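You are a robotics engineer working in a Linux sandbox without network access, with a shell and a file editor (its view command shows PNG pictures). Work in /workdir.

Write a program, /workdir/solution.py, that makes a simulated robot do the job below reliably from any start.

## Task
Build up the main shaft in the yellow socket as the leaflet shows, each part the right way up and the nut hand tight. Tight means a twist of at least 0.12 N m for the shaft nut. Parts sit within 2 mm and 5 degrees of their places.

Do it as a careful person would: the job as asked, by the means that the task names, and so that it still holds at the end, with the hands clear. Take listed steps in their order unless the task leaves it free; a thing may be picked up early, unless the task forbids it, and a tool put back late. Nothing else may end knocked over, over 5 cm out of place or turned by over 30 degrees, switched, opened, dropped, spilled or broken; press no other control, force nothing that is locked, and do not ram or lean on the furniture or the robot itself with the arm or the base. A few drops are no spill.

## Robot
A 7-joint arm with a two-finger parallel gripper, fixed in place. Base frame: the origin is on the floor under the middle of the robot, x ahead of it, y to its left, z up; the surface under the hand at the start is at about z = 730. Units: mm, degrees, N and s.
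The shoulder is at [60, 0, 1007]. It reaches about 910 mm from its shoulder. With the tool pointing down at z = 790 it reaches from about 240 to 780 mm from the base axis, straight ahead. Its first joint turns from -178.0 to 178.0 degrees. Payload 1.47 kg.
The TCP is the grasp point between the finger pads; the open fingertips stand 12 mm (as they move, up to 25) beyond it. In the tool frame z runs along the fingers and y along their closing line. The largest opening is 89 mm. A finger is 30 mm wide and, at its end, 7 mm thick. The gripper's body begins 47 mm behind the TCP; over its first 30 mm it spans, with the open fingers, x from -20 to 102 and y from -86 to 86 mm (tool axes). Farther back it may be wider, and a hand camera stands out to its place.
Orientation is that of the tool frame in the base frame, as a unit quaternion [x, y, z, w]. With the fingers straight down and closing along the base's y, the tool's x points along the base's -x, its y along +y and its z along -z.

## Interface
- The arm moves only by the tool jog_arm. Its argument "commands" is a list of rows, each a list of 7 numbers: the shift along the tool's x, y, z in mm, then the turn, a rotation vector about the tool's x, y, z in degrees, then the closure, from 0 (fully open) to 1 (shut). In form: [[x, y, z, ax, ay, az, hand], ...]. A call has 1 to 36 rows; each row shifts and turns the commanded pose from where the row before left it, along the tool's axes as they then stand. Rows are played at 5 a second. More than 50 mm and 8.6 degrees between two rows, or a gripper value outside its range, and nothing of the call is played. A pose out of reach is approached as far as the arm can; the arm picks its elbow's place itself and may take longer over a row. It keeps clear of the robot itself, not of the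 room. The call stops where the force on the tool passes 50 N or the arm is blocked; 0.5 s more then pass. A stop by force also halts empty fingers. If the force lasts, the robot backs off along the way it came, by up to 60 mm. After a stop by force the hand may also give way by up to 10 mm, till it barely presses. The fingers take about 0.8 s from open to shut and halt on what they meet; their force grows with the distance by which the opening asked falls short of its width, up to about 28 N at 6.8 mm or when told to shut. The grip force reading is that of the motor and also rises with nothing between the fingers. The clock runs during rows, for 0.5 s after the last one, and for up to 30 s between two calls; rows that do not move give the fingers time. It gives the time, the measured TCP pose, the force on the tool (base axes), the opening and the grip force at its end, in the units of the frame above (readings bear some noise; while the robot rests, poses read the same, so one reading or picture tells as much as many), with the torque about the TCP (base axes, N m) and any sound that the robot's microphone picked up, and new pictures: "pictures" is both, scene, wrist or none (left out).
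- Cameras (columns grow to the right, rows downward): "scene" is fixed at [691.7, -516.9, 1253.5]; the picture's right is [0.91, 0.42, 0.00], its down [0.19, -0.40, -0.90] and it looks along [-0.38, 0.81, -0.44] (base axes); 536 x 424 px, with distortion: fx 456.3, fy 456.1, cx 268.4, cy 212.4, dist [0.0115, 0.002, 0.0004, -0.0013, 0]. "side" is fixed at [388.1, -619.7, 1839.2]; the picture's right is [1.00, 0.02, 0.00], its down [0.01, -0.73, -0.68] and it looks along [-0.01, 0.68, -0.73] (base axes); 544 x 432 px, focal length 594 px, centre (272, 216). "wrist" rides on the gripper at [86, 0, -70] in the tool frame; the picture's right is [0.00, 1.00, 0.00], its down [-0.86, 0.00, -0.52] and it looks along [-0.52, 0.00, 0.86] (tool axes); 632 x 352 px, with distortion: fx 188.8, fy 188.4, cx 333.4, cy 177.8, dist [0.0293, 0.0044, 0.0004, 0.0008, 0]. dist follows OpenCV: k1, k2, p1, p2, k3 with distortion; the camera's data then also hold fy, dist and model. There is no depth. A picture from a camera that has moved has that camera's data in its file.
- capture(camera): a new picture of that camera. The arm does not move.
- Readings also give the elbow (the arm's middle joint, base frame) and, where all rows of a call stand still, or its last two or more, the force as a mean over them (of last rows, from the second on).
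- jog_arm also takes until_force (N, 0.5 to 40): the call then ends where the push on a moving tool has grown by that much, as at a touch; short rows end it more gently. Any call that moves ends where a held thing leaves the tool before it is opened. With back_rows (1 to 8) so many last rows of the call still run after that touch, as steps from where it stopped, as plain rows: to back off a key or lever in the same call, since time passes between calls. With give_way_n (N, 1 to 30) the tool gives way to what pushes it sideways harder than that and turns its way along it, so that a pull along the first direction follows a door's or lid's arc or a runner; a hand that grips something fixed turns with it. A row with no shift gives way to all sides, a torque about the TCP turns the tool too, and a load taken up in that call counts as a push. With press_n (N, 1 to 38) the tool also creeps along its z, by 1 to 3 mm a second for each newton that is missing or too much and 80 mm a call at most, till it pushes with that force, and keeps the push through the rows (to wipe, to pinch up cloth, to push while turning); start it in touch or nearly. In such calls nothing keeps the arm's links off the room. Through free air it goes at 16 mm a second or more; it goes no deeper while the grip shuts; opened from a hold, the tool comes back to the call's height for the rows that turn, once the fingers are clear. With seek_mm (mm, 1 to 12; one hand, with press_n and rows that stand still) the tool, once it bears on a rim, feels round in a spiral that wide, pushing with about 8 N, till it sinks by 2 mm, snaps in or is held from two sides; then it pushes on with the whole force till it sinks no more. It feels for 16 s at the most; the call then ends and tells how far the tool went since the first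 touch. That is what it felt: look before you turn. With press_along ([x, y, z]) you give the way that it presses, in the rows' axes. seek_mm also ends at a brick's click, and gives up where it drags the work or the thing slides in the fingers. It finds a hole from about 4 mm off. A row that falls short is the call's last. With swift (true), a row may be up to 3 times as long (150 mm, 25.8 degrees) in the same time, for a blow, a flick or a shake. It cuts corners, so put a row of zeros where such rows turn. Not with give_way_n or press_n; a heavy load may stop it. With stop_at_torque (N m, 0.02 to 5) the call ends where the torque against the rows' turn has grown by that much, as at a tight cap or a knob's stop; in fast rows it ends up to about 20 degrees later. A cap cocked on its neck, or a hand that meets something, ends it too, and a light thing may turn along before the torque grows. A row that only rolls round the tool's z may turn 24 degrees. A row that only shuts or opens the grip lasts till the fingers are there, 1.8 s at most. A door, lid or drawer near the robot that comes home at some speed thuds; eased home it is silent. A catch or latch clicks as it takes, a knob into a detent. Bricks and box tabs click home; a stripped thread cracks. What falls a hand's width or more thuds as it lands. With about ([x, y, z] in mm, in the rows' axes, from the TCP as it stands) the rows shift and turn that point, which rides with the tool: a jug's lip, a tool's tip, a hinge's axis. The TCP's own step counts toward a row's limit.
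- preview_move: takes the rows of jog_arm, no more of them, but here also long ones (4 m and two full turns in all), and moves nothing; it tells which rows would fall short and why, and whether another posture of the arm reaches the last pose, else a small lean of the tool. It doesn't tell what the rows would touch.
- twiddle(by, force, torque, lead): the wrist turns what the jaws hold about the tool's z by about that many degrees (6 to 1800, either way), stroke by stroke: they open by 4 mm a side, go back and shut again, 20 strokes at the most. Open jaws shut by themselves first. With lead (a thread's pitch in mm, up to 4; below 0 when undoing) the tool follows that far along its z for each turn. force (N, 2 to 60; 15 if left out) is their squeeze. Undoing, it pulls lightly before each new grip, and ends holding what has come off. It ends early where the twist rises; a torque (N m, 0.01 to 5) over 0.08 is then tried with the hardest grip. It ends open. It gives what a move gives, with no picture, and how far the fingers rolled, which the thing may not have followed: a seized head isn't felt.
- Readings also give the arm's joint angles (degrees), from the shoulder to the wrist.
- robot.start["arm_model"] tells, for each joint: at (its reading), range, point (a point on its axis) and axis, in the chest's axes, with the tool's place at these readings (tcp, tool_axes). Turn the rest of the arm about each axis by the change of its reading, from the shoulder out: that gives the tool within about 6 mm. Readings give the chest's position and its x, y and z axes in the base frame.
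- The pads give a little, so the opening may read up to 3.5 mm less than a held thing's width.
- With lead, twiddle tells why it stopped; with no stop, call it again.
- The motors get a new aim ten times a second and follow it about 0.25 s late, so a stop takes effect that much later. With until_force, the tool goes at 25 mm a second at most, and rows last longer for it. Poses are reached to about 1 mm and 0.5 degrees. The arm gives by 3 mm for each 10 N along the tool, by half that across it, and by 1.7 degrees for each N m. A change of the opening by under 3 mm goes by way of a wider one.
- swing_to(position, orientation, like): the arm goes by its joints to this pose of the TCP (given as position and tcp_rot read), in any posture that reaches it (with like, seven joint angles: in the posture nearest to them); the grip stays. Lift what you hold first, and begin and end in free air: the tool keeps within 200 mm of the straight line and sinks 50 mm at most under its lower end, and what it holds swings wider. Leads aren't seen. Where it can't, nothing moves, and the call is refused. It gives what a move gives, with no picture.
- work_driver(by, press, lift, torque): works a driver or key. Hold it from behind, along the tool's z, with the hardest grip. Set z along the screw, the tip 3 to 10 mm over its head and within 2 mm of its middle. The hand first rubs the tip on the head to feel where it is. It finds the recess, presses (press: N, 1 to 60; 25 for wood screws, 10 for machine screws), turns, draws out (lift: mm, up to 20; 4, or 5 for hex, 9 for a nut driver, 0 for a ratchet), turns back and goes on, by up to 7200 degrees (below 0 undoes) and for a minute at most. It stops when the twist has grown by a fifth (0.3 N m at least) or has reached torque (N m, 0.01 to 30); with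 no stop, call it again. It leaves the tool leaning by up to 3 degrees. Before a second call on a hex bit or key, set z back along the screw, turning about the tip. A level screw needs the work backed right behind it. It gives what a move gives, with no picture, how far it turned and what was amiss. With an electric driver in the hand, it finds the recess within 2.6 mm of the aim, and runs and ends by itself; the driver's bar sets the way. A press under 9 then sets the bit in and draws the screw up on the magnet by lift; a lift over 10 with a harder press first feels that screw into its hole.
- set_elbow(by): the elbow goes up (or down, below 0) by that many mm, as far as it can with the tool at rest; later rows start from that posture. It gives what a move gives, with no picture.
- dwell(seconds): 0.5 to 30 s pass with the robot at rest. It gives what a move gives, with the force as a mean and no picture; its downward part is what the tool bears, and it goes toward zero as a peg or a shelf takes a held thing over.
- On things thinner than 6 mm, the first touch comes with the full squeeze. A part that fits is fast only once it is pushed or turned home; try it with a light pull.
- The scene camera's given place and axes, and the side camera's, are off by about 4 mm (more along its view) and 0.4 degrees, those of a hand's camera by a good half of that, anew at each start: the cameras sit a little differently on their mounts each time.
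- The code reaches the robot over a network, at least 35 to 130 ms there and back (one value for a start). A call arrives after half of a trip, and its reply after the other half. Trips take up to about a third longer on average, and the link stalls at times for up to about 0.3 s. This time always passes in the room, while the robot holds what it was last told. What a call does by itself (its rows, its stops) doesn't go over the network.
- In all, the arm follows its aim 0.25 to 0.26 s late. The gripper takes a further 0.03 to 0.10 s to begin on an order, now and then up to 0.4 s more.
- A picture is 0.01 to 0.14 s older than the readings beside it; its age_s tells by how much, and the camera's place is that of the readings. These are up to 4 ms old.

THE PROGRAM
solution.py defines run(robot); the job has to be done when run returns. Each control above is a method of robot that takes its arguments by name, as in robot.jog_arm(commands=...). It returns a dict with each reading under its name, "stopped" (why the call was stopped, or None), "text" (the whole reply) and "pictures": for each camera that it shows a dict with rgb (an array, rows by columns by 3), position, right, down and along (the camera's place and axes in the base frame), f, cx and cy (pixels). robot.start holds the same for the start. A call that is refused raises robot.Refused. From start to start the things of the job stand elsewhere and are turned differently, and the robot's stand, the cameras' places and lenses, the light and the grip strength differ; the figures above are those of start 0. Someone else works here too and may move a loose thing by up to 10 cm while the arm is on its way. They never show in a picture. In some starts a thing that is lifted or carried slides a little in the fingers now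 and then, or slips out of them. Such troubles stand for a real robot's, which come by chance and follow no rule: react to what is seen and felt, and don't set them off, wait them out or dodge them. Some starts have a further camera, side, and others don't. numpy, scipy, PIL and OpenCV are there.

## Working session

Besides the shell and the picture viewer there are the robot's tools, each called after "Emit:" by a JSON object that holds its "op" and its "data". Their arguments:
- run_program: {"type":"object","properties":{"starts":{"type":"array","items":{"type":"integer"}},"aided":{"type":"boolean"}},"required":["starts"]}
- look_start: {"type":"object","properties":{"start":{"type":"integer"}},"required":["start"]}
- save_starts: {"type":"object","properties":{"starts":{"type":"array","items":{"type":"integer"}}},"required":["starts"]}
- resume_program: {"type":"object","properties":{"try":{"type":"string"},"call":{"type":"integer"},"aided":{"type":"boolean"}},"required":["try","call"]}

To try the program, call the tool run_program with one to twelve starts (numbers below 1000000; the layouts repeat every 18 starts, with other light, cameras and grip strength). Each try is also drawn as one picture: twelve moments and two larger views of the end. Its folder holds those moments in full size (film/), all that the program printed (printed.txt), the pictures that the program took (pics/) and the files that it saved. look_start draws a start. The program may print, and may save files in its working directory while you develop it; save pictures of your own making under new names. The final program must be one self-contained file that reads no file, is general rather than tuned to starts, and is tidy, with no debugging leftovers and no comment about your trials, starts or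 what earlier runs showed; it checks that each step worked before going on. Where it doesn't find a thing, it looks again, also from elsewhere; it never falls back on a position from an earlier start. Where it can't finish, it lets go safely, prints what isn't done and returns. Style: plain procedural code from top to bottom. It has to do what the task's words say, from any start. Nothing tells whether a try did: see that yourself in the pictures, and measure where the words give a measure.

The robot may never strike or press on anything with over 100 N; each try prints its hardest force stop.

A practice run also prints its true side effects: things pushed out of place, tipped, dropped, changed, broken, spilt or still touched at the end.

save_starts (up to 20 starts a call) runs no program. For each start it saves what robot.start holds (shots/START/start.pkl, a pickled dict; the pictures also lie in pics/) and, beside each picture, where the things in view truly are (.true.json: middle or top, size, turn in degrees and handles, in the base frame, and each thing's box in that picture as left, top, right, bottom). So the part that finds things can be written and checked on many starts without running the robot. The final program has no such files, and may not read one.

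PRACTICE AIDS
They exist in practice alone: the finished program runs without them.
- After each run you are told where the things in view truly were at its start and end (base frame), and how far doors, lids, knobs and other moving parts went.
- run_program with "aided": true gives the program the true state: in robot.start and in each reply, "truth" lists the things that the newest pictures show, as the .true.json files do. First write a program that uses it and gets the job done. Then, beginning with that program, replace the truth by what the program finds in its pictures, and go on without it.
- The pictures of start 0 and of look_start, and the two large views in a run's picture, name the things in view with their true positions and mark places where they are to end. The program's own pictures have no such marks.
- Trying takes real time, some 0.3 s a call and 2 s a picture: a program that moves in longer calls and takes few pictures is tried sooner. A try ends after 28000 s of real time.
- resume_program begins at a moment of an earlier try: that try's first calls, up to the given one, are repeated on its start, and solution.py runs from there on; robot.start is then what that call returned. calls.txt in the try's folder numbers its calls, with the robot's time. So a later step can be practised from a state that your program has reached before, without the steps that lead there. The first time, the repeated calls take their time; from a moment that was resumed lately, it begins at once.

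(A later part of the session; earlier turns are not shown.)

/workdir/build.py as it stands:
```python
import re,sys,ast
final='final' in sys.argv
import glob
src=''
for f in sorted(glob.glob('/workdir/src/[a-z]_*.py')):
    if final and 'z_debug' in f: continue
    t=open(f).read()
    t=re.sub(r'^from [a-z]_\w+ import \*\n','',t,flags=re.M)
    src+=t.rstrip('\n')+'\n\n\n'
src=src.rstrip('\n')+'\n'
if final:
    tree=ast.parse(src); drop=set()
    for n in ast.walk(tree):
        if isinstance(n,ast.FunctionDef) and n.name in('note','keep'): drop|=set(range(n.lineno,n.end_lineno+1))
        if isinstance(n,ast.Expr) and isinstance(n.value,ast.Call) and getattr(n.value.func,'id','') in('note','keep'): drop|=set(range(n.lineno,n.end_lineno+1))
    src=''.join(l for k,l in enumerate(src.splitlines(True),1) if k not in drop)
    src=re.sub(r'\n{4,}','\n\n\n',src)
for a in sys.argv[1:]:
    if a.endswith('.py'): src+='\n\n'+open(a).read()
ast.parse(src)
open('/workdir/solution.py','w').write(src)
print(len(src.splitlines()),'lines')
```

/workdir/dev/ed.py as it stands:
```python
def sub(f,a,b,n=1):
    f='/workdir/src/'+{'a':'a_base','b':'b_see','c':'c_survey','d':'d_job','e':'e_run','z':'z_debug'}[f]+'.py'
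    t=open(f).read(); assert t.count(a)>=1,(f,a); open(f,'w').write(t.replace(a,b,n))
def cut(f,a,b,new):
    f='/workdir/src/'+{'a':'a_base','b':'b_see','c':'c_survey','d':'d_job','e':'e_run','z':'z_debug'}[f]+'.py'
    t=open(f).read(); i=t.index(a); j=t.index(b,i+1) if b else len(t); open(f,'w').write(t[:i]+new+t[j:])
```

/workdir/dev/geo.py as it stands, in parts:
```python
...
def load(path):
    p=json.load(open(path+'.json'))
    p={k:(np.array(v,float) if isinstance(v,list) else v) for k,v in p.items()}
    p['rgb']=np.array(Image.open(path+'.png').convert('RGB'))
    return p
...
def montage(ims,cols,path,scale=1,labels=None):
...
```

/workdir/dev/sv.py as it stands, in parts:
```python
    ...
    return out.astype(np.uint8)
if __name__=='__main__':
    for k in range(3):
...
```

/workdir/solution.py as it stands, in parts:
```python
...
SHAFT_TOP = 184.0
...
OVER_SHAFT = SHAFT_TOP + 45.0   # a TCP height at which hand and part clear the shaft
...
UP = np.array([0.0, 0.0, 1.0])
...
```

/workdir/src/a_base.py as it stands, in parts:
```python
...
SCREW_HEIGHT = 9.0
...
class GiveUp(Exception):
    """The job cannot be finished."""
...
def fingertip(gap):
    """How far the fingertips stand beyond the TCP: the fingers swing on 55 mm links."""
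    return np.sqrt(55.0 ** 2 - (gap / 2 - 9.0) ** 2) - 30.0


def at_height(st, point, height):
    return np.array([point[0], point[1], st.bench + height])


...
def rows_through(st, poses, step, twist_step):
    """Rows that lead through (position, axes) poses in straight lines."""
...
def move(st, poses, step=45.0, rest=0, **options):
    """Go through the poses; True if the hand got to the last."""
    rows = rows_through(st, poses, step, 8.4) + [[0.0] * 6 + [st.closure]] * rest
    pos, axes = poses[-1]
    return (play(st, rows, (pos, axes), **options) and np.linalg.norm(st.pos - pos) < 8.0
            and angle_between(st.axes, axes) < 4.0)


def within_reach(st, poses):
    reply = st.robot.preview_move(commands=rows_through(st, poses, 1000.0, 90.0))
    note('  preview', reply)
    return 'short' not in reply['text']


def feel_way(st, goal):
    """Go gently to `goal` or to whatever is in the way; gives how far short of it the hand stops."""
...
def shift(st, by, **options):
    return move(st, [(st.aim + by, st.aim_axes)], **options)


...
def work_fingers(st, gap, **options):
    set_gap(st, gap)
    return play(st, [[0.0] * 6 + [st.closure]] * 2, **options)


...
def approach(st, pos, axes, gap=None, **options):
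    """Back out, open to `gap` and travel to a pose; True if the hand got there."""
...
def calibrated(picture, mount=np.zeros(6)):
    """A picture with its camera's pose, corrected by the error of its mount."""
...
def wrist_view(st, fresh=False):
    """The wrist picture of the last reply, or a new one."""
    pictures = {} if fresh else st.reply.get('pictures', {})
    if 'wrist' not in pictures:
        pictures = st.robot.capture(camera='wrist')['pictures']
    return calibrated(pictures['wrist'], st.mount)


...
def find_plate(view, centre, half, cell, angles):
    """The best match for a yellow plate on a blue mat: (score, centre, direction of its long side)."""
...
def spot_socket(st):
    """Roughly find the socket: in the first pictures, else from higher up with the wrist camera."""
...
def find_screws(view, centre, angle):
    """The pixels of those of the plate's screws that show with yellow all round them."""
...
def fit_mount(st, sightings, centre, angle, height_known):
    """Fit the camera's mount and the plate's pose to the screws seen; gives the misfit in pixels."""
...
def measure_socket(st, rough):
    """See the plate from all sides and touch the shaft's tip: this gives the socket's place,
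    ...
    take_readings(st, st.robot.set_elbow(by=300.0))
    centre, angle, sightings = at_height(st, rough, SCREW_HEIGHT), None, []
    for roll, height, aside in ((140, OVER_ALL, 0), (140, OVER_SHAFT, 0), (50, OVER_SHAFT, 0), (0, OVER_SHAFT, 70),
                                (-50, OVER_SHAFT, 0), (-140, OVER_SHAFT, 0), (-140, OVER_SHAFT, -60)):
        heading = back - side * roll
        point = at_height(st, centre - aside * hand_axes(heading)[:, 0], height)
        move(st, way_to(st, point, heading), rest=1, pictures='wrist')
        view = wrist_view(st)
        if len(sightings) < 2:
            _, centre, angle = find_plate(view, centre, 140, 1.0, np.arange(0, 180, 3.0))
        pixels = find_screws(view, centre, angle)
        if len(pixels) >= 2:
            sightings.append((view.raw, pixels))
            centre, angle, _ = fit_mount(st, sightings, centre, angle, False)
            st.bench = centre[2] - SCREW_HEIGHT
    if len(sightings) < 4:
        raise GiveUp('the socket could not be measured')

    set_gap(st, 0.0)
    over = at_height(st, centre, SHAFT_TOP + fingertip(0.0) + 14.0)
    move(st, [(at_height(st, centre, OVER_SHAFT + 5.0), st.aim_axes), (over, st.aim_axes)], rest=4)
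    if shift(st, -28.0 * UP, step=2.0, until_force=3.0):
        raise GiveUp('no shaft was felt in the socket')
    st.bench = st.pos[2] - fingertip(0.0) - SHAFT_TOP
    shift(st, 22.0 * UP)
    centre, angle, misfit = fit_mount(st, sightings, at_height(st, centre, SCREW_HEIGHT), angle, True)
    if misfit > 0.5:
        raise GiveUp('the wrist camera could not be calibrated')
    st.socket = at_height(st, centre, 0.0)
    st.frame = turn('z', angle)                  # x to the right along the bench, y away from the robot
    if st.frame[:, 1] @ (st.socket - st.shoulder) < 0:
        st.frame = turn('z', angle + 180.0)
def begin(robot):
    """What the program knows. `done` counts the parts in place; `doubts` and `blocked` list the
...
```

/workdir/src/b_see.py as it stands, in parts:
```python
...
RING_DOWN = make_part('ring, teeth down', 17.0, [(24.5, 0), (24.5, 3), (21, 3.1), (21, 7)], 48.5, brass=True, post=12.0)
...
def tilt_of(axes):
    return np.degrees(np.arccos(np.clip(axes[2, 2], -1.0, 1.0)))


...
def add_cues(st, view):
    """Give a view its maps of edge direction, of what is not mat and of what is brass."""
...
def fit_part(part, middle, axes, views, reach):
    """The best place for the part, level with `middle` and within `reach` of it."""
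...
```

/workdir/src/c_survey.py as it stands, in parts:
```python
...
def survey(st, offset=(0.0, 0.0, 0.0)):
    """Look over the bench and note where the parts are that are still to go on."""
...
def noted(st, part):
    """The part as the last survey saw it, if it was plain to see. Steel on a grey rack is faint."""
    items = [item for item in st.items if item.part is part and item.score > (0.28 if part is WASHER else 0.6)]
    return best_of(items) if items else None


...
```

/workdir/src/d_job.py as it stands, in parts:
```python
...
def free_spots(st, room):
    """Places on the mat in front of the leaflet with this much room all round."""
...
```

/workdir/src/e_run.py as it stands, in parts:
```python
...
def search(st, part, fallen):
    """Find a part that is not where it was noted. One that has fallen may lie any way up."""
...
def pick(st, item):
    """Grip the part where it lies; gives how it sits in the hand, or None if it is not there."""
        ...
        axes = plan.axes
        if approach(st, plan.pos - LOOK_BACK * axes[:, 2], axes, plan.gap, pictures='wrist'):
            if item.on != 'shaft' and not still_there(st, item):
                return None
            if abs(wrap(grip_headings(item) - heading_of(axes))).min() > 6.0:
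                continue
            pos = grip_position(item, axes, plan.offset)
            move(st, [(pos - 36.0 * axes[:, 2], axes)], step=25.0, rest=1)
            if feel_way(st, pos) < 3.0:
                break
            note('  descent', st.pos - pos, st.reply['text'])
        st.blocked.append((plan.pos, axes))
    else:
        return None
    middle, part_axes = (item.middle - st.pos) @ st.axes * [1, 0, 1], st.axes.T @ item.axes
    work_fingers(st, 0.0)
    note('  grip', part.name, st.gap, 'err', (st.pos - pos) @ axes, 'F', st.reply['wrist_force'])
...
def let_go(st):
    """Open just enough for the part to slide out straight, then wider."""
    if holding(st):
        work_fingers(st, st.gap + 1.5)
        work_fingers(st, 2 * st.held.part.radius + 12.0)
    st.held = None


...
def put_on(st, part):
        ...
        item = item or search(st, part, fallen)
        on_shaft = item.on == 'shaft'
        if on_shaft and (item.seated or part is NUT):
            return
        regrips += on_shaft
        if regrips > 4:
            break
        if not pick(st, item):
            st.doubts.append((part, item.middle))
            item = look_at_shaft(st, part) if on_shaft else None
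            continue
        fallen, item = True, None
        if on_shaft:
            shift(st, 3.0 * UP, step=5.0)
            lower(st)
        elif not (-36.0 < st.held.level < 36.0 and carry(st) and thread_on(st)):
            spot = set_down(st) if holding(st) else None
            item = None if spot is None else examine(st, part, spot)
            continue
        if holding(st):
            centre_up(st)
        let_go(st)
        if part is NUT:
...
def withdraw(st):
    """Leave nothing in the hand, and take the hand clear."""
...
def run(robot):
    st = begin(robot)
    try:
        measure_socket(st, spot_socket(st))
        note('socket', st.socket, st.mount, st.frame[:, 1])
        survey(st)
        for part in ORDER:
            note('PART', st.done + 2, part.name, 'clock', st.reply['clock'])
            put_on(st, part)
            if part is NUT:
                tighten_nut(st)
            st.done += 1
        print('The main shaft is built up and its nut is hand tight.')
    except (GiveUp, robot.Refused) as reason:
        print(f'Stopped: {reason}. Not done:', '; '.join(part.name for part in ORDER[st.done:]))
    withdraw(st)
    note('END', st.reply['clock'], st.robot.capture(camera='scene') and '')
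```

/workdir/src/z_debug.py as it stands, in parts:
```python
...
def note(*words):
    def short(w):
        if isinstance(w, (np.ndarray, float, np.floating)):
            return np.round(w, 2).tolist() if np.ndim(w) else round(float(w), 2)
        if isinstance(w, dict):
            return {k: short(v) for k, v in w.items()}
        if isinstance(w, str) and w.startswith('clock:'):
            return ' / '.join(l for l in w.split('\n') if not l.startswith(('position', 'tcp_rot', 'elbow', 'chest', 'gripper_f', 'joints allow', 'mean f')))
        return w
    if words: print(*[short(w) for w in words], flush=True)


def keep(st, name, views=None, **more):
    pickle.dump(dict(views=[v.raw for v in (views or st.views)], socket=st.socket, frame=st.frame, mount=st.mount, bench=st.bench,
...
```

```bash
cd /workdir && cat > dev/x1.py <<'E'
def run(robot):
    globals()['note']=lambda *a: None
    globals()['keep']=lambda *a,**k: None
    st = begin(robot)
    measure_socket(st, spot_socket(st))
    survey(st)
    part=RING_DOWN; item=noted(st,part); out={}
    spot=sorted(free_spots(st,70),key=lambda s:np.linalg.norm(s-st.socket))[0]
    try:
      for k in range(36):
        held=pick(st,item)
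        if not held:
            print('missed',k,st.gap); item=search(st,part,True); print(((item.middle-spot)@st.frame).round(),tilt_of(item.axes)); continue
        axes=st.aim_axes
        pos=spot+(45+3.5)*UP-axes@held.middle
        if k==0: approach(st,pos,axes)
        else: move(st,[(st.aim+30*UP,axes),(pos,axes)],rest=2)
        at=st.pos+st.axes@held.middle
        mode=k%4; g=[]
        if mode==1: work_fingers(st,st.gap+1.5)
        if mode==2: work_fingers(st,st.gap+4)
        if mode==3: work_fingers(st,88)
        work_fingers(st,61,pictures='wrist'); st.held=None
        v=add_cues(st,wrist_view(st))
        item=fit_part(part,at_height(st,at,3.5),np.eye(3),[v],12.)
        out.setdefault(mode,[]).append('%.1f,%.1f'%tuple(((item.middle-at)@axes)[:2]))
    except GiveUp as e: print(e)
    for m in sorted(out): print(m,*out[m])
    withdraw(st)
E
python3 build.py dev/x1.py
```

```text
1267 lines
```

Emit:
{"op": "run_program", "data": {"starts": [7,12,6]}}

```text
start 7: the program crashed; ended at 22 s after 9 calls; force stops 0; side effects: none; picture: runs/019_start7/film.png
truly, at the start (base frame, mm): 
truly, at the end (base frame, mm): 
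Traceback (most recent call last):
  File "solution.py", line 1243, in run
    measure_socket(st, spot_socket(st))
    ~~~~~~~~~~~~~~^^^^^^^^^^^^^^^^^^^^^
  File "solution.py", line 376, in measure_socket
    raise GiveUp('the socket could not be measured')
<run_path>.GiveUp: the socket could not be measured

start 12: the program ran to its end; ended at 440 s after 213 calls; force stops 0; side effects: none; picture: runs/019_start12/film.png
truly, at the start (base frame, mm): 
truly, at the end (base frame, mm): 
missed 21 59.9
[-685.  162.   21.] 127.99999999999997
the ring, teeth down lies where the hand cannot grip it
0 3.6,2.0 -0.1,-0.2 -2.8,-5.3 -0.4,1.8 -0.6,-0.4 -13.1,2.9
1 -0.8,1.2 3.7,2.4 -0.1,0.9 -1.7,-1.2 -0.7,-0.8
2 -0.1,-0.1 -0.2,0.4 -0.7,4.7 -1.0,1.6 -0.4,2.9
3 0.6,4.1 -0.4,0.8 -0.0,0.4 -1.0,0.7 -0.1,0.6

start 6: the program ran to its end; ended at 739 s after 377 calls; force stops 0; side effects: none; picture: runs/019_start6/film.png
truly, at the start (base frame, mm): 
truly, at the end (base frame, mm): 
missed 1 60.1
[98. 17.  4.] 0.0
missed 13 60.4
[ 38. -16.   4.] 180.0
0 1.5,1.8 -0.5,-1.0 -0.4,1.0 -12.9,0.6 -2.8,-1.1 -1.3,1.2 0.2,4.5 -0.7,1.0 -1.5,16.2
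1 -3.6,0.1 -6.7,1.0 3.6,-17.5 6.2,1.3 2.0,0.5 2.9,0.2 0.5,1.8
2 -0.4,2.1 -0.5,-0.9 0.8,0.5 -40.8,-0.6 -0.8,-5.5 -0.9,1.4 -0.3,-9.5 -1.5,8.0 2.1,6.9
3 -1.1,3.8 -1.2,0.5 -0.0,0.4 -0.5,-8.9 2.2,14.1 0.7,11.9 -3.4,7.1 3.8,-10.5 -0.2,-0.5
```

```bash
cd /workdir && cut -c1-150 runs/019_start7/calls.txt; echo; head -12 runs/018_start7/calls.txt | cut -c1-150; cd dev; python3 - <<'E'
from sv import *
fs=sorted(glob.glob('../runs/019_start7/pics/*.png')); print([f[-14:] for f in fs])
fs=[f for f in fs if 'wrist' in f][:6]+[f for f in fs if 'scene' in f][:1]
montage([cv2.resize(np.array(Image.open(f).convert('RGB')),(400,223)) for f in fs],4,'/workdir/pics/a.png')
E
```

```text
1 3.2 s jog_arm
2 4.0 s set_elbow
3 5.2 s jog_arm
4 8.7 s jog_arm
5 13.8 s jog_arm
6 15.8 s jog_arm
7 17.9 s jog_arm
8 21.1 s jog_arm
9 22.3 s jog_arm

1 3.0 s jog_arm
2 3.9 s set_elbow
3 5.0 s jog_arm
4 7.8 s jog_arm
5 12.9 s jog_arm
6 16.8 s jog_arm
7 19.1 s jog_arm
8 22.7 s jog_arm
9 24.2 s jog_arm
10 26.7 s jog_arm
11 28.4 s jog_arm
12 29.3 s jog_arm
['/000_scene.png', 's/000_side.png', '/000_wrist.png', '/003_wrist.png', '/005_wrist.png', '/006_wrist.png', '/008_wrist.png', '/009_wrist.png', '/010_wrist.png', '/012_wrist.png']
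```

View /workdir/pics/a.png

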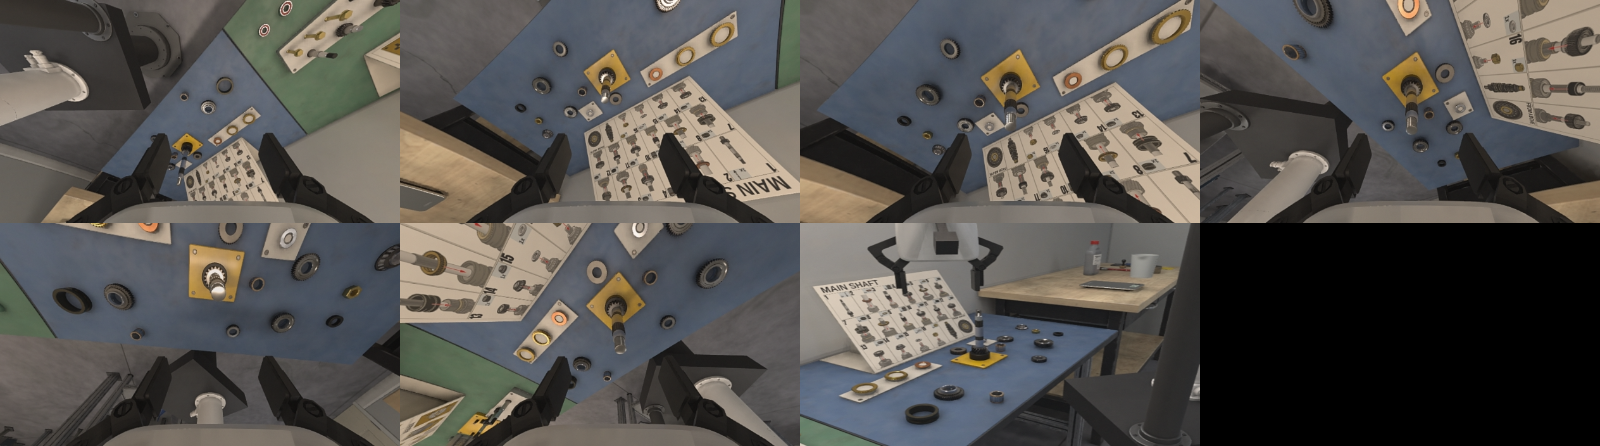

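```bash
cd /workdir/dev && cat > t20.py <<'E'
from sv import *
import json
def raw(f):
    p=json.load(open(f[:-4]+'.json')); p['rgb']=np.array(Image.open(f).convert('RGB')); return p
def replay(d,verbose=True):
    fs=sorted(glob.glob(d+'/pics/*.png'))
    st=SimpleNamespace(bench=730.,mount=np.zeros(6))
    found=[find_plate(calibrated(raw(f)),np.array([350,0,738.]),700,4.0,range(0,90,15)) for f in fs if '/000_' in f]
    rough=max(found,key=lambda f:f[0])[1]
    if verbose: print([(round(f[0],2),f[1].round()) for f in found])
    centre,angle,sightings=at_height(st,rough,SCREW_HEIGHT),None,[]
    for f in [f for f in fs if 'wrist' in f and '/000_' not in f][:7]:
        view=calibrated(raw(f),st.mount)
        if len(sightings)<2: s,centre,angle=find_plate(view,centre,140,1.0,np.arange(0,180,3.0))
        pixels=find_screws(view,centre,angle)
        if verbose: print(round(s,2),centre.round(1),angle,list(pixels),end=' -> ')
        if len(pixels)>=2:
            sightings.append((view.raw,pixels)); centre,angle,m=fit_mount(st,sightings,centre,angle,False)
        if verbose: print(centre.round(1),round(angle,1),st.mount.round(1))
    return len(sightings)
if __name__=='__main__':
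    for d in sys.argv[1:]: replay(d)
E
python3 t20.py ../runs/019_start7 ../runs/018_start7
```

```text
[(np.float32(0.68), array([342., 370., 738.])), (np.float32(0.68), array([361., 356., 738.])), (np.float32(0.71), array([350., 373., 738.]))]
0.77 [357.1 363.5 739. ] 135.0 [0, 1] -> [359.6 363.3 733.9] 135.6 [ 0.  0. -0. -0.  0.  0.]
0.8 [358.9 364.  733.9] 135.0 [0, 1, 2] -> [360.7 366.9 735.4] 135.9 [-0.   0.   0.  -0.3  0.6 -0.2]
0.8 [360.7 366.9 735.4] 135.924656488076 [] -> [360.7 366.9 735.4] 135.9 [-0.   0.   0.  -0.3  0.6 -0.2]
0.8 [360.7 366.9 735.4] 135.924656488076 [] -> [360.7 366.9 735.4] 135.9 [-0.   0.   0.  -0.3  0.6 -0.2]
0.8 [360.7 366.9 735.4] 135.924656488076 [2] -> [360.7 366.9 735.4] 135.9 [-0.   0.   0.  -0.3  0.6 -0.2]
0.8 [360.7 366.9 735.4] 135.924656488076 [2] -> [360.7 366.9 735.4] 135.9 [-0.   0.   0.  -0.3  0.6 -0.2]
0.8 [360.7 366.9 735.4] 135.924656488076 [2] -> [360.7 366.9 735.4] 135.9 [-0.   0.   0.  -0.3  0.6 -0.2]
[(np.float32(0.68), array([342., 370., 738.])), (np.float32(0.68), array([361., 356., 738.])), (np.float32(0.71), array([350., 373., 738.]))]
0.77 [357.8 364.2 739. ] 135.0 [0] -> [357.8 364.2 739. ] 135.0 [0. 0. 0. 0. 0. 0.]
0.77 [357.8 362.7 739. ] 135.0 [0, 1, 2] -> [363.2 362.9 736.2] 135.5 [-0.   0.  -0.  -0.7 -0.2 -0.1]
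0.79 [361.  356.6 736.2] 135.0 [0, 1, 3] -> [359.1 360.  735.2] 135.1 [-2.6 -1.8 -1.1 -0.2 -0.2  0.3]
0.79 [359.1 360.  735.2] 135.13392167139912 [0, 1, 2, 3] -> [358.7 359.9 733.2] 134.9 [-2.4 -1.8 -0.2  0.  -0.3  0.5]
0.79 [358.7 359.9 733.2] 134.91227019608547 [1, 2, 3] -> [358.8 359.9 732.5] 134.9 [-2.8 -0.3  1.1  0.4 -0.2  0.6]
0.79 [358.8 359.9 732.5] 134.90570327711978 [2, 3] -> [358.8 359.9 732.7] 134.9 [-3.8 -0.1  1.   0.4 -0.1  0.6]
0.79 [358.8 359.9 732.7] 134.91978788753448 [2, 3] -> [358.8 359.9 732.6] 134.9 [-3.5 -1.1  0.8  0.2 -0.1  0.6]
```

```bash
cd /workdir && python3 - <<'E'
import sys; sys.path.insert(0,'/workdir/dev')
from ed import *
sub('a','''        if len(sightings) < 2:
            _, centre, angle = find_plate(view, centre, 140, 1.0, np.arange(0, 180, 3.0))
        pixels = find_screws(view, centre, angle)
        if len(pixels) >= 2:
            sightings.append((view.raw, pixels))
            centre, angle, _ = fit_mount(st, sightings, centre, angle, False)
            st.bench = centre[2] - SCREW_HEIGHT
''','''        angles = angle + np.arange(-3.0, 4.0, 1.5) if sightings else np.arange(0.0, 180.0, 3.0)
        _, seen_at, seen_angle = find_plate(view, centre, 140, 1.0, angles)
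        pixels = max(find_screws(view, seen_at, seen_angle), find_screws(view, centre, seen_angle), key=len)
        if len(pixels) >= 2:
            sightings.append((view.raw, pixels))
            centre, angle, _ = fit_mount(st, sightings, seen_at, seen_angle, False)
            st.bench = centre[2] - SCREW_HEIGHT
''')
sub('a','''    over = at_height(st, centre, SHAFT_TOP + fingertip(0.0) + 14.0)
    move(st, [(at_height(st, centre, OVER_SHAFT + 5.0), st.aim_axes), (over, st.aim_axes)], rest=4)
    if shift(st, -28.0 * UP, step=2.0, until_force=3.0):
        raise GiveUp('no shaft was felt in the socket')
''','''    move(st, [(at_height(st, centre, SHAFT_TOP + fingertip(0.0) + 24.0), st.aim_axes)], rest=4)
    if shift(st, -44.0 * UP, step=2.0, until_force=3.0):
        raise GiveUp('no shaft was felt in the socket')
''')
t=open('/workdir/dev/t20.py').read()
t=t.replace("""        if len(sightings)<2: s,centre,angle=find_plate(view,centre,140,1.0,np.arange(0,180,3.0))
        pixels=find_screws(view,centre,angle)
""","""        s,sa,an=find_plate(view,centre,140,1.0,angle + np.arange(-3.0, 4.0, 1.5) if sightings else np.arange(0,180,3.0))
        pixels=max(find_screws(view,sa,an),find_screws(view,centre,an),key=len)
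""").replace("fit_mount(st,sightings,centre,angle,False)","fit_mount(st,sightings,sa,an,False)").replace("return len(sightings)","return d[8:],[len(p) for _,p in sightings],round(centre[2]-739,1),round(m,2)").replace("replay(d)\n","print(*replay(d,False))\n")
open('/workdir/dev/t20.py','w').write(t)
E
cd dev; python3 t20.py ../runs/019_start* ../runs/018_start7 ../runs/01[67]_*
```

```text
019_start12 [3, 4, 3, 4, 3, 3, 3] -0.9 0.06
019_start6 [2, 3, 3, 4, 3, 3, 3] -0.4 0.05
019_start7 [2, 3, 3, 4, 3, 2, 2] -3.7 0.06
018_start7 [3, 3, 4, 3, 2, 2] -6.4 0.11
016_start0 [3, 3, 3, 4, 3, 3, 3] 2.9 0.05
016_start12 [3, 4, 3, 4, 3, 3, 3] 0.1 0.06
016_start3 [3, 3, 4, 3, 2, 2] -4.1 0.06
016_start6 [2, 3, 3, 4, 3, 3, 3] -1.3 0.08
017_start1 [2, 4, 3, 4, 3, 3, 2] -0.5 0.06
017_start10 [3, 3, 3, 4, 3, 3, 3] 3.6 0.06
017_start11 [3, 3, 3, 4, 3, 3, 3] -0.1 0.05
017_start13 [3, 3, 3, 4, 3, 3, 3] -2.1 0.06
017_start14 [3, 3, 3, 4, 3, 3, 3] -0.2 0.07
017_start17 [3, 3, 4, 3, 3, 3] 0.9 0.07
017_start2 [3, 3, 3, 4, 3, 3, 3] 1.6 0.06
017_start4 [3, 3, 3, 4, 3, 3, 3] 2.9 0.05
017_start5 [3, 3, 3, 4, 3, 3, 3] -5.8 0.06
017_start7 [3, 3, 4, 3, 2, 2] -6.7 0.07
017_start8 [3, 3, 3, 4, 3, 3, 3] -1.3 0.04
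017_start9 [3, 3, 3, 4, 3, 3, 3] -5.3 0.05
```

```bash
cd /workdir && python3 - <<'E'
import sys; sys.path.insert(0,'/workdir/dev')
from ed import *
sub('z',"    if words: print(*[short(w) for w in words], flush=True)","""    if words:
        print(*[short(w) for w in words], file=open('log.txt', 'a'), flush=True)
        if str(words[0]).strip() in ('LOST', 'approach failed', 'descent', 'examine', 'set down', 'carry', 'REGRIP', 'MISSED', 'END'):
            print(' '.join(str(short(w)) for w in words)[:110])""")
sub('a',"    note('  preview', reply)\n    return 'short' not in reply['text']","    note('  preview', reply['text'])\n    return 'would fall short' not in reply")
sub('a',"    reply = st.robot.preview_move(commands=rows_through(st, poses, 1000.0, 90.0))","    reply = st.robot.preview_move(commands=rows_through(st, poses, 1000.0, 90.0))")
sub('e',"            st.doubts.append((part, item.middle))\n","            note('MISSED', part.name, st.gap)\n            st.doubts.append((part, item.middle))\n")
sub('e',"            shift(st, 3.0 * UP, step=5.0)\n","            note('REGRIP', part.name)\n            shift(st, 3.0 * UP, step=5.0)\n")
sub('e',"""        work_fingers(st, st.gap + 1.5)
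        work_fingers(st, 2 * st.held.part.radius + 12.0)""","""        work_fingers(st, st.gap + 1.5)
        work_fingers(st, 2 * st.held.part.radius + 12.0)""")
E
python3 build.py
```

```text
1240 lines
```

Emit:
{"op": "run_program", "data": {"starts": [4,10,14,17]}}

```text
start 4: the simulator could not run this start; take another

start 10: the simulator could not run this start; take another

start 14: the simulator could not run this start; take another

start 17: the simulator could not run this start; take another
```

```bash
cd /workdir && python3 -c "import runpy; print(runpy.run_path('solution.py')['run'])" && ls runs | tail -4 && df -h . | tail -1 && du -sh runs
```

```text
<function run at 0x7f9b904005e0>
020_start10
020_start14
020_start17
020_start4
/dev/vda        252G  3.0G   79G   4% /
1.6G	runs
```

Emit:
{"op": "run_program", "data": {"starts": [22]}}

```text
start 22: the program ran to its end; ended at 914 s after 320 calls; force stops 0; side effects: none; picture: runs/021_start22/film.png
truly, at the start (base frame, mm): 
truly, at the end (base frame, mm): bronze thrust washer middle [501.0, 288.0, 782.0], turned -51.0 degrees; needle bearing middle [500.0, 288.0, 796.0], turned -47.0 degrees; large dog gear middle [500.0, 288.0, 795.0], turned -142.0 degrees; brass synchro ring middle [500.0, 288.0, 803.0], turned -44.0 degrees; synchro hub middle [501.0, 288.0, 814.0], turned -48.0 degrees; shift sleeve middle [501.0, 288.0, 814.0], turned 153.0 degrees; brass synchro ring middle [500.0, 289.0, 825.0], turned -47.0 degrees; needle bearing middle [500.0, 288.0, 833.0], turned 42.0 degrees; small dog gear middle [500.0, 288.0, 833.0], turned -41.0 degrees; black distance collar middle [501.0, 289.0, 849.0], turned 121.0 degrees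; large plain gear middle [501.0, 289.0, 860.0], turned -62.0 degrees; small plain gear middle [501.0, 289.0, 872.0], turned -93.0 degrees; small taper bearing middle [501.0, 289.0, 886.0], turned 3.0 degrees; steel washer middle [501.0, 289.0, 895.0], turned -44.0 degrees; shaft nut middle [501.0, 288.0, 905.0], turned 88.0 degrees; main shaft middle [501.0, 288.0, 826.0], turned -47.0 degrees
  descent [-0.61, -1.66, 2.69] clock: 107.9 / wrist_force: [-0.6, 0.4, -0.9] / moment: [0.04, -0.02, 0.02] / f
MISSED needle bearing 38.3
  set down [1.56, -145.35, 30.58] -119.4 -45.0 level -45.0 drop 0.0
  examine nut 4 [0.56, -138.48, 6.25] tilt 0.0 0.92
The main shaft is built up and its nut is hand tight.
END 913.8
```

```bash
cd /workdir && grep -v "preview\|centre\|  look" runs/021_start22/log.txt | cut -c1-170 | grep -A14 "PART 3 \|PART 16" | head -48; grep "  seat" runs/021_start22/log.txt | cut -c1-120; grep preview runs/021_start22/log.txt | sort | uniq -c | cut -c1-200
```

```text
PART 3 needle bearing clock 95.9
  plan (9, 19, -120, -9, 0, np.float64(37.6))
  descent [-0.61, -1.66, 2.69] clock: 107.9 / wrist_force: [-0.6, 0.4, -0.9] / moment: [0.04, -0.02, 0.02] / finger_gap: 38.3 / joint angles: [67.5, 63.5, -9.5, 56.1, 10.
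  plan (9, 14, -100, -9, 0, np.float64(37.6))
MISSED needle bearing 38.3
survey sleeve [-301. -157.] 1.07; large dog [-310.  -67.] 0.89; small dog [ 124. -110.] 0.98; large gea [292. -42.] 1.03; hub [  54. -140.] 1.06; small gea [312. 101.] 1.
  plan (7, 15, -120, -18, 0, np.float64(37.6))
  grip needle bearing 26.7 err [-1.04, 0.55, 0.39] F [0.3, 0.2, -0.2]
  lower needle bearing bottom 109.51 goal 107.6 e [-1.5, -0.14] 26.7
  seat needle bearing home [-1.3, 0.85, 0.0] 0.56 best [-1.3, 0.85, 0.0] 0.56
PART 4 large dog gear clock 180.9
  plan (13, 70, -120, 0, 0, np.float64(68.0))
  grip large dog gear 56.7 err [-0.2, -0.61, -1.66] F [-0.8, 0.5, 0.1]
  lower large dog gear bottom 118.6 goal 117.44 e [0.67, -1.03] 56.7
  seat large dog gear home [1.0, 0.85, 0.0] 0.58 best [1.0, 0.85, 0.0] 0.58
--
PART 16 nut clock 627.6
  plan (5, 10, 50, 9, -6, np.float64(36.2))
  plan (-9, 4, -119, -45, 0, np.float64(36.2))
  grip nut 24.0 err [1.47, -1.03, 0.14] F [0.1, -0.2, -0.1]
  set down [1.56, -145.35, 30.58] -119.4 -45.0 level -45.0 drop 0.0
  plan (13, 64, 24, 0, 0, 88.8)
  plan (12, 53, -86, 0, 0, 88.8)
  plan (12, 49, -176, 0, 0, 88.8)
  plan (12, 66, 74, 0, 0, 88.8)
    anyway [np.float64(0.91)] [(np.float64(0.92), 4, 7), (np.float64(0.92), 4, 7), (np.float64(0.92), 4, 7), (np.float64(0.92), 1, 7)]
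    anyway [np.float64(0.92)] [(np.float64(0.92), 4, 7), (np.float64(0.92), 4, 7), (np.float64(0.92), 4, 7), (np.float64(0.92), 1, 7)]
  examine nut 4 [0.56, -138.48, 6.25] tilt 0.0 0.92
  plan (12, 51, 170, 0, 0, np.float64(36.2))
  plan (12, 50, -180, 0, 0, np.float64(36.2))
  grip nut 24.0 err [1.2, -0.06, -0.65] F [-0.1, 0.4, -0.3]
  seat bronze washer home [-0.5, 0.5, 1.5] 0.82 best [-0.5, 0.5, 1.5] 0.82
  seat needle bearing home [-1.3, 0.85, 0.0] 0.56 best [-1.3, 0.85, 0.0] 0.56
  seat large dog gear home [1.0, 0.85, 0.0] 0.58 best [1.0, 0.85, 0.0] 0.58
  seat ring, teeth down home [-0.85, -1.3, 0.0] 0.7 best [-0.7, -1.7, 1.5] 0.71
  seat hub home [0.7, 0.35, 1.5] 0.6 best [0.7, 0.35, 1.5] 0.6
  seat sleeve home [-0.35, -0.85, 0.0] 0.76 best [-0.35, -0.85, 0.0] 0.76
  seat ring, teeth up home [-1.0, -1.3, 1.5] 0.76 best [-1.0, -1.5, 1.5] 0.76
  seat needle bearing home [0.2, 1.15, 0.0] 0.56 best [0.2, 1.15, 0.0] 0.56
  seat small dog gear home [-0.2, 0.0, 1.5] 0.42 best [-0.2, 0.0, 1.5] 0.42
  seat collar home [1.15, -0.8, 1.5] 0.55 best [1.15, -0.8, 1.5] 0.55
  seat large gear home [0.15, 1.15, 3.0] 0.5 best [0.15, 1.15, 3.0] 0.5
  seat small gear home [-1.3, -0.8, 3.0] 0.53 best [-1.3, -0.8, 3.0] 0.53
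  seat taper bearing home [0.85, -0.15, 1.5] 0.6 best [0.85, -0.15, 1.5] 0.6
  seat steel washer home [0.65, -0.15, 0.0] 0.63 best [0.65, -0.15, 0.0] 0.63
  seat nut home [0.35, -1.15, -1.5] 0.72 best [0.35, -1.15, -1.5] 0.72
      3   preview every row is in reach
```

```bash
cd /workdir && grep descent runs/021_start22/log.txt | cut -c150-500; python3 - <<'E'
import sys; sys.path.insert(0,'/workdir/dev')
from ed import *
sub('e',"            if feel_way(st, pos) < 3.0:","            if feel_way(st, pos) < max(2.5, 0.3 * part.height):")
sub('e',"    note('END', st.reply['clock'], st.robot.capture(camera='scene') and '')","    note('END', st.reply['clock'])")
E
python3 build.py
```

```text
63.5, -9.5, 56.1, 10.1, 52.2, -1.8]
1240 lines
```

Emit:
{"op": "run_program", "data": {"starts": [0,2,13,10,14,17]}}

```text
start 0: the program ran to its end; ended at 872 s after 293 calls; force stops 0; side effects: none; picture: runs/022_start0/film.png
truly, at the start (base frame, mm): 
truly, at the end (base frame, mm): bronze thrust washer middle [394.0, 324.0, 782.0], turned -48.0 degrees; needle bearing middle [395.0, 324.0, 833.0], turned 37.0 degrees; large dog gear middle [394.0, 324.0, 795.0], turned 119.0 degrees; brass synchro ring middle [394.0, 324.0, 803.0], turned -50.0 degrees; synchro hub middle [395.0, 324.0, 814.0], turned 31.0 degrees; shift sleeve middle [395.0, 324.0, 814.0], turned -144.0 degrees; brass synchro ring middle [395.0, 324.0, 825.0], turned -51.0 degrees; needle bearing middle [394.0, 324.0, 796.0], turned 96.0 degrees; small dog gear middle [395.0, 324.0, 833.0], turned -46.0 degrees; black distance collar middle [395.0, 324.0, 849.0], turned 176.0 degrees; large plain gear middle [395.0, 324.0, 860.0], turned 91.0 degrees; small plain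 gear middle [395.0, 324.0, 872.0], turned -168.0 degrees; small taper bearing middle [395.0, 324.0, 886.0], turned 9.0 degrees; steel washer middle [395.0, 324.0, 895.0], turned -51.0 degrees; shaft nut middle [395.0, 324.0, 905.0], turned -56.0 degrees; main shaft middle [395.0, 324.0, 826.0], turned -47.0 degrees
  carry [282.8, 351.9, 801.2] 0.1 clock: 140.4 / wrist_force: [1.0, 1.4, 0.9] / moment: [-0.09, 0.08, 0.02] / 
  LOST [-99.28, -58.15, 71.16] clock: 140.4 / wrist_force: [1.0, 1.4, 0.9] / moment: [-0.09, 0.08, 0.02] / fin
  examine large dog gear 4 [-102.0, -61.84, 12.0] tilt 0.0 0.82
The main shaft is built up and its nut is hand tight.
END 871.5

start 2: the program ran to its end; ended at 447 s after 215 calls; force stops 0; side effects: none; picture: runs/022_start2/film.png
truly, at the start (base frame, mm): 
truly, at the end (base frame, mm): 
REGRIP sleeve
  approach failed [-11.33, 14.81, 66.86] clock: 330.3 / wrist_force: [0.4, -0.8, -1.0] / moment: [-0.01, -0.05
REGRIP sleeve
REGRIP sleeve
REGRIP sleeve
Stopped: the sleeve could not be seated. Not done: sleeve; ring, teeth up; needle bearing; small dog gear; collar; large gear; small gear; taper bearing; steel washer; nut
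END 447.3

start 13: the program ran to its end; ended at 979 s after 412 calls; force stops 1, the hardest at 50 N; side effects: none; picture: runs/022_start13/film.png
truly, at the start (base frame, mm): 
truly, at the end (base frame, mm): bronze thrust washer middle [359.0, 359.0, 782.0], turned -47.0 degrees; needle bearing middle [359.0, 359.0, 833.0], turned 50.0 degrees; large dog gear middle [359.0, 359.0, 795.0], turned 12.0 degrees; brass synchro ring middle [360.0, 359.0, 803.0], turned -48.0 degrees; synchro hub middle [359.0, 359.0, 814.0], turned -166.0 degrees; shift sleeve middle [359.0, 359.0, 814.0], turned -130.0 degrees; brass synchro ring middle [358.0, 359.0, 825.0], turned -50.0 degrees; needle bearing middle [359.0, 359.0, 796.0], turned -137.0 degrees; small dog gear middle [359.0, 359.0, 833.0], turned -32.0 degrees; black distance collar middle [359.0, 359.0, 849.0], turned -35.0 degrees; large plain gear middle [359.0, 359.0, 860.0], turned 59.0 degrees; small plain gear middle [359.0, 359.0, 872.0], turned 94.0 degrees; small taper bearing middle [359.0, 359.0, 886.0], turned -172.0 degrees; steel washer middle [359.0, 359.0, 895.0], turned -49.0 degrees; shaft nut middle [359.0, 359.0, 905.0], turned -123.0 degrees; main shaft middle [359.0, 359.0, 826.0], turned -47.0 degrees
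MISSED large dog gear 68.5
  approach failed [-8.18, 42.46, 71.78] clock: 263.8 / wrist_force: [0.3, 0.2, -1.0] / moment: [-0.05, 0.01, 0
  approach failed [-74.15, 96.09, 71.78] clock: 273.6 / wrist_force: [-0.3, 0.0, -0.7] / moment: [0.03, 0.0, -
REGRIP ring, teeth down
REGRIP small dog gear
REGRIP small dog gear
REGRIP small dog gear
The main shaft is built up and its nut is hand tight.
END 979.4

start 10: the program ran to its end; ended at 904 s after 344 calls; force stops 0; side effects: none; picture: runs/022_start10/film.png
truly, at the start (base frame, mm): 
truly, at the end (base frame, mm): bronze thrust washer middle [458.0, 50.0, 782.0], turned -96.0 degrees; needle bearing middle [458.0, 50.0, 833.0], turned 134.0 degrees; large dog gear middle [458.0, 50.0, 795.0], turned 164.0 degrees; brass synchro ring middle [458.0, 50.0, 803.0], turned -91.0 degrees; synchro hub middle [458.0, 50.0, 814.0], turned -143.0 degrees; shift sleeve middle [458.0, 50.0, 814.0], turned -107.0 degrees; brass synchro ring middle [458.0, 50.0, 825.0], turned -90.0 degrees; needle bearing middle [458.0, 50.0, 796.0], turned -22.0 degrees; small dog gear middle [458.0, 50.0, 833.0], turned -81.0 degrees; black distance collar middle [458.0, 50.0, 849.0], turned -11.0 degrees; large plain gear middle [458.0, 50.0, 860.0], turned -33.0 degrees; small plain gear middle [458.0, 50.0, 872.0], turned -174.0 degrees; small taper bearing middle [458.0, 50.0, 886.0], turned 118.0 degrees; steel washer middle [458.0, 50.0, 895.0], turned -94.0 degrees; shaft nut middle [458.0, 50.0, 905.0], turned 126.0 degrees; main shaft middle [458.0, 50.0, 826.0], turned -92.0 degrees
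REGRIP hub
  LOST [-100.59, -39.51, 64.46] clock: 284.8 / wrist_force: [0.7, 0.3, -0.7] / moment: [0.0, -0.03, -0.02] / f
  examine sleeve 4 [-121.2, -77.0, 10.0] tilt 0.0 1.09
REGRIP small dog gear
The main shaft is built up and its nut is hand tight.
END 904.4

start 14: the program ran to its end; ended at 1147 s after 359 calls; force stops 0; side effects: none; picture: runs/022_start14/film.png
truly, at the start (base frame, mm): 
truly, at the end (base frame, mm): bronze thrust washer middle [359.0, 359.0, 782.0], turned -43.0 degrees; needle bearing middle [359.0, 359.0, 833.0], turned 93.0 degrees; large dog gear middle [359.0, 359.0, 795.0], turned -97.0 degrees; brass synchro ring middle [359.0, 359.0, 803.0], turned -50.0 degrees; synchro hub middle [359.0, 359.0, 814.0], turned 68.0 degrees; shift sleeve middle [359.0, 359.0, 814.0], turned 152.0 degrees; brass synchro ring middle [360.0, 359.0, 825.0], turned -40.0 degrees; needle bearing middle [359.0, 359.0, 796.0], turned 145.0 degrees; small dog gear middle [359.0, 359.0, 833.0], turned -38.0 degrees; black distance collar middle [359.0, 359.0, 849.0], turned -80.0 degrees; large plain gear middle [359.0, 359.0, 860.0], turned -51.0 degrees; small plain gear middle [359.0, 359.0, 872.0], turned 85.0 degrees; small taper bearing middle [359.0, 359.0, 886.0], turned 87.0 degrees; steel washer middle [359.0, 359.0, 895.0], turned -44.0 degrees; shaft nut middle [359.0, 359.0, 905.0], turned 152.0 degrees; main shaft middle [359.0, 359.0, 826.0], turned -47.0 degrees
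REGRIP hub
  carry [359.1, 359.2, 949.7] 0.1 clock: 291.0 / wrist_force: [-0.3, 0.8, 0.2] / moment: [-0.01, -0.02, 0.03] 
  LOST [0.35, 0.63, 219.76] clock: 291.0 / wrist_force: [-0.3, 0.8, 0.2] / moment: [-0.01, -0.02, 0.03] / fing
  examine sleeve 4 [-220.82, -7.31, 10.0] tilt 0.0 1.11
  LOST [-100.0, -1.78, 71.96] clock: 423.5 / wrist_force: [-0.3, -0.1, -0.4] / moment: [0.0, -0.06, 0.02] / fi
  examine ring, teeth up 4 [-130.78, 0.57, 3.5] tilt 0.0 1.15
  LOST [59.7, 69.44, 71.56] clock: 573.4 / wrist_force: [0.6, 0.0, 0.5] / moment: [0.0, -0.03, 0.0] / finger_g
  examine needle bearing 4 [59.12, 73.52, 12.0] tilt 0.0 1.02
The main shaft is built up and its nut is hand tight.
END 1147.2

start 17: the program ran to its end; ended at 564 s after 246 calls; force stops 0; side effects: none; picture: runs/022_start17/film.png
truly, at the start (base frame, mm): 
truly, at the end (base frame, mm): bronze thrust washer middle [465.0, 394.0, 782.0], turned -52.0 degrees; needle bearing middle [465.0, 394.0, 796.0], turned -122.0 degrees; large dog gear middle [466.0, 395.0, 795.0], turned 156.0 degrees; brass synchro ring middle [465.0, 394.0, 803.0], turned -47.0 degrees; synchro hub middle [465.0, 394.0, 814.0], turned 78.0 degrees; shift sleeve middle [465.0, 394.0, 814.0], turned -50.0 degrees; brass synchro ring middle [465.0, 394.0, 825.0], turned -45.0 degrees; needle bearing middle [465.0, 395.0, 833.0], turned -42.0 degrees; small dog gear middle [466.0, 394.0, 846.0], turned -35.0 degrees; black distance collar middle [359.0, 300.0, 735.0], turned -55.0 degrees; large plain gear middle [567.0, 402.0, 736.0], turned 114.0 degrees; small plain gear middle [770.0, 296.0, 736.0], turned 98.0 degrees; small taper bearing middle [425.0, 273.0, 737.0], turned 142.0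 degrees; steel washer middle [607.0, 359.0, 746.0], turned -45.0 degrees; shaft nut middle [516.0, 275.0, 736.0], turned 138.0 degrees; main shaft middle [465.0, 394.0, 826.0], turned -45.0 degrees
REGRIP small dog gear
REGRIP small dog gear
REGRIP small dog gear
REGRIP small dog gear
Stopped: the small dog gear could not be seated. Not done: small dog gear; collar; large gear; small gear; taper bearing; steel washer; nut
END 563.8
```

```bash
cd /workdir/runs && f(){ echo "== $1"; sed -n "/PART $2 /,/PART $3 /p" 022_start$1/log.txt | grep -v "preview\|centre\|  look\|anyway" | sed 's/np.float64//g' | cut -c1-${5:-125} | head -${4:-16}; }; f 2 7 8 14; f 17 10 11 14; f 13 10 11 16; f 14 6 7 9; f 13 5 6 14 330
```

```text
== 2
PART 7 sleeve clock 242.6
  plan (12, 61, 150, 0, 0, (68.0))
  grip sleeve 56.1 err [0.46, 0.83, -0.16] F [0.1, -0.3, 0.4]
  lower sleeve bottom 117.4 goal 118.74 e [-0.56, 0.14] 56.1
  seat sleeve home [-0.35, -1.15, 3.0] 0.67 best [0.0, -0.15, 9.0] 0.78
  plan (0, 11, -20, 42, 0, (68.0))
  grip sleeve 56.8 err [-0.81, 0.93, -0.12] F [-1.2, -2.8, 0.7]
REGRIP sleeve
  lower sleeve bottom 82.3 goal 71.0 e [-0.09, 0.38] 56.8
  seat sleeve home [-0.5, 0.65, 3.0] 0.65 best [-0.15, 0.35, 6.0] 0.72
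  plan (0, 11, -60, 42, 0, (68.0))
  approach failed [-11.33, 14.81, 66.86] clock: 330.3 / wrist_force: [0.4, -0.8, -1.0] / moment: [-0.01, -0.05, 0.01] / finge
  plan (0, 11, -40, 42, 0, (68.0))
  grip sleeve 56.4 err [0.28, -0.55, 0.92] F [0.4, 0.0, -0.1]
== 17
PART 10 small dog gear clock 380.0
  plan (13, 71, 120, 0, 0, (62.0))
  grip small dog gear 50.2 err [-1.39, 0.27, 0.37] F [0.8, 0.3, 0.4]
  lower small dog gear bottom 119.5 goal 117.84 e [-0.4, 0.02] 50.2
  seat small dog gear home [-1.0, 0.85, -1.5] 0.34 best [0.15, 3.65, 9.0] 0.53
  plan (2, 9, -70, 27, 0, (62.0))
  grip small dog gear 51.1 err [0.88, -0.23, -0.49] F [0.6, 0.4, 0.1]
REGRIP small dog gear
  lower small dog gear bottom 103.1 goal 103.16 e [-0.54, 1.53] 51.1
  seat small dog gear home [-1.0, 1.3, 3.0] 0.36 best [-3.85, 4.3, 7.5] 0.54
  plan (3, 11, -50, 27, 0, (62.0))
  grip small dog gear 50.8 err [-1.58, -0.56, 0.19] F [-0.6, 0.6, -0.4]
REGRIP small dog gear
  lower small dog gear bottom 103.62 goal 104.06 e [-1.77, 1.59] 50.8
== 13
PART 10 small dog gear clock 465.8
  plan (12, 35, -120, 0, 0, (62.0))
  grip small dog gear 50.4 err [-0.03, 0.27, -0.53] F [-0.5, -1.0, 0.6]
  lower small dog gear bottom 118.6 goal 117.64 e [0.44, -0.25] 50.4
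  seat small dog gear home [0.0, -0.8, 3.0] 0.31 best [1.5, 0.15, 7.5] 0.45
  plan (0, 7, -140, 27, 0, (62.0))
  grip small dog gear 51.1 err [-0.06, -0.33, -0.17] F [-0.2, 0.0, -0.1]
REGRIP small dog gear
  lower small dog gear bottom 102.6 goal 103.44 e [0.4, 0.23] 51.1
  seat small dog gear home [0.85, -0.85, 3.0] 0.39 best [-0.5, -1.15, 10.5] 0.53
  plan (1, 10, 80, 35, 0, (62.0))
  grip small dog gear 51.1 err [0.62, 0.39, 0.21] F [0.1, -0.4, -0.2]
REGRIP small dog gear
  lower small dog gear bottom 102.13 goal 88.5 e [-0.35, -0.08] 51.1
  seat small dog gear home [-1.3, 0.2, 3.0] 0.36 best [-0.3, -0.15, 6.0] 0.46
  plan (-2, 5, 0, 27, 0, (62.0))
== 14
PART 6 hub clock 195.7
  plan (13, 72, -100, 0, 0, (53.6))
  grip hub 44.0 err [-0.19, 0.12, -0.7] F [1.0, 0.3, 0.4]
  lower hub bottom 115.9 goal 115.84 e [-0.13, -0.15] 44.0
  seat hub home [-0.85, -1.3, 3.0] 0.64 best [-0.15, 0.35, 7.5] 0.79
  plan (0, 11, -50, 42, 0, (53.6))
  grip hub 44.0 err [-0.03, 0.89, -0.46] F [1.4, 0.7, 0.1]
REGRIP hub
  lower hub bottom 78.25 goal 74.0 e [0.59, 1.08] 44.0
== 13
PART 5 ring, teeth down clock 207.0
  plan (4, 4, -110, 0, 0, (60.0))
  grip ring, teeth down 48.7 err [-0.49, -0.23, -0.82] F [3.2, 0.9, 0.3]
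  lower ring, teeth down bottom 123.6 goal 123.24 e [-0.22, 0.69] 48.7
  seat ring, teeth down home [0.3, 0.15, 3.0] 0.58 best [0.0, -0.3, 12.0] 0.81
  plan (0, 11, -80, 42, 0, (60.0))
  approach failed [-8.18, 42.46, 71.78] clock: 263.8 / wrist_force: [0.3, 0.2, -1.0] / moment: [-0.05, 0.01, 0.03] / finger_gap: 60.6 / joint angles: [59.5, 62.7, 10.9, 20.3, -14.7, 131.2, -5.2] / out of reach, approached as far as the arm can: row 20 (row 20: the arm is stretched; short by 3.0 mm and 3.0 degrees) / stops so far
  plan (0, 11, 180, 42, 0, (60.0))
  approach failed [-74.15, 96.09, 71.78] clock: 273.6 / wrist_force: [-0.3, 0.0, -0.7] / moment: [0.03, 0.0, -0.03] / finger_gap: 60.6 / joint angles: [57.6, 61.8, 11.4, 22.1, -13.2, 131.0, -2.7] / out of reach, approached as far as the arm can: row 1 (row 1: the arm is stretched; short by 9.0 mm and 3.0 degrees) / stops so far:
  plan (0, 11, 160, 42, 0, (60.0))
  grip ring, teeth down 48.5 err [0.57, -0.03, 0.63] F [-0.1, 0.8, -0.1]
REGRIP ring, teeth down
  lower ring, teeth down bottom 73.9 goal 66.5 e [0.91, 0.53] 48.5
  seat ring, teeth down home [-0.35, 0.15, 0.0] 0.78 best [-0.35, 0.15, 0.0] 0.78
```

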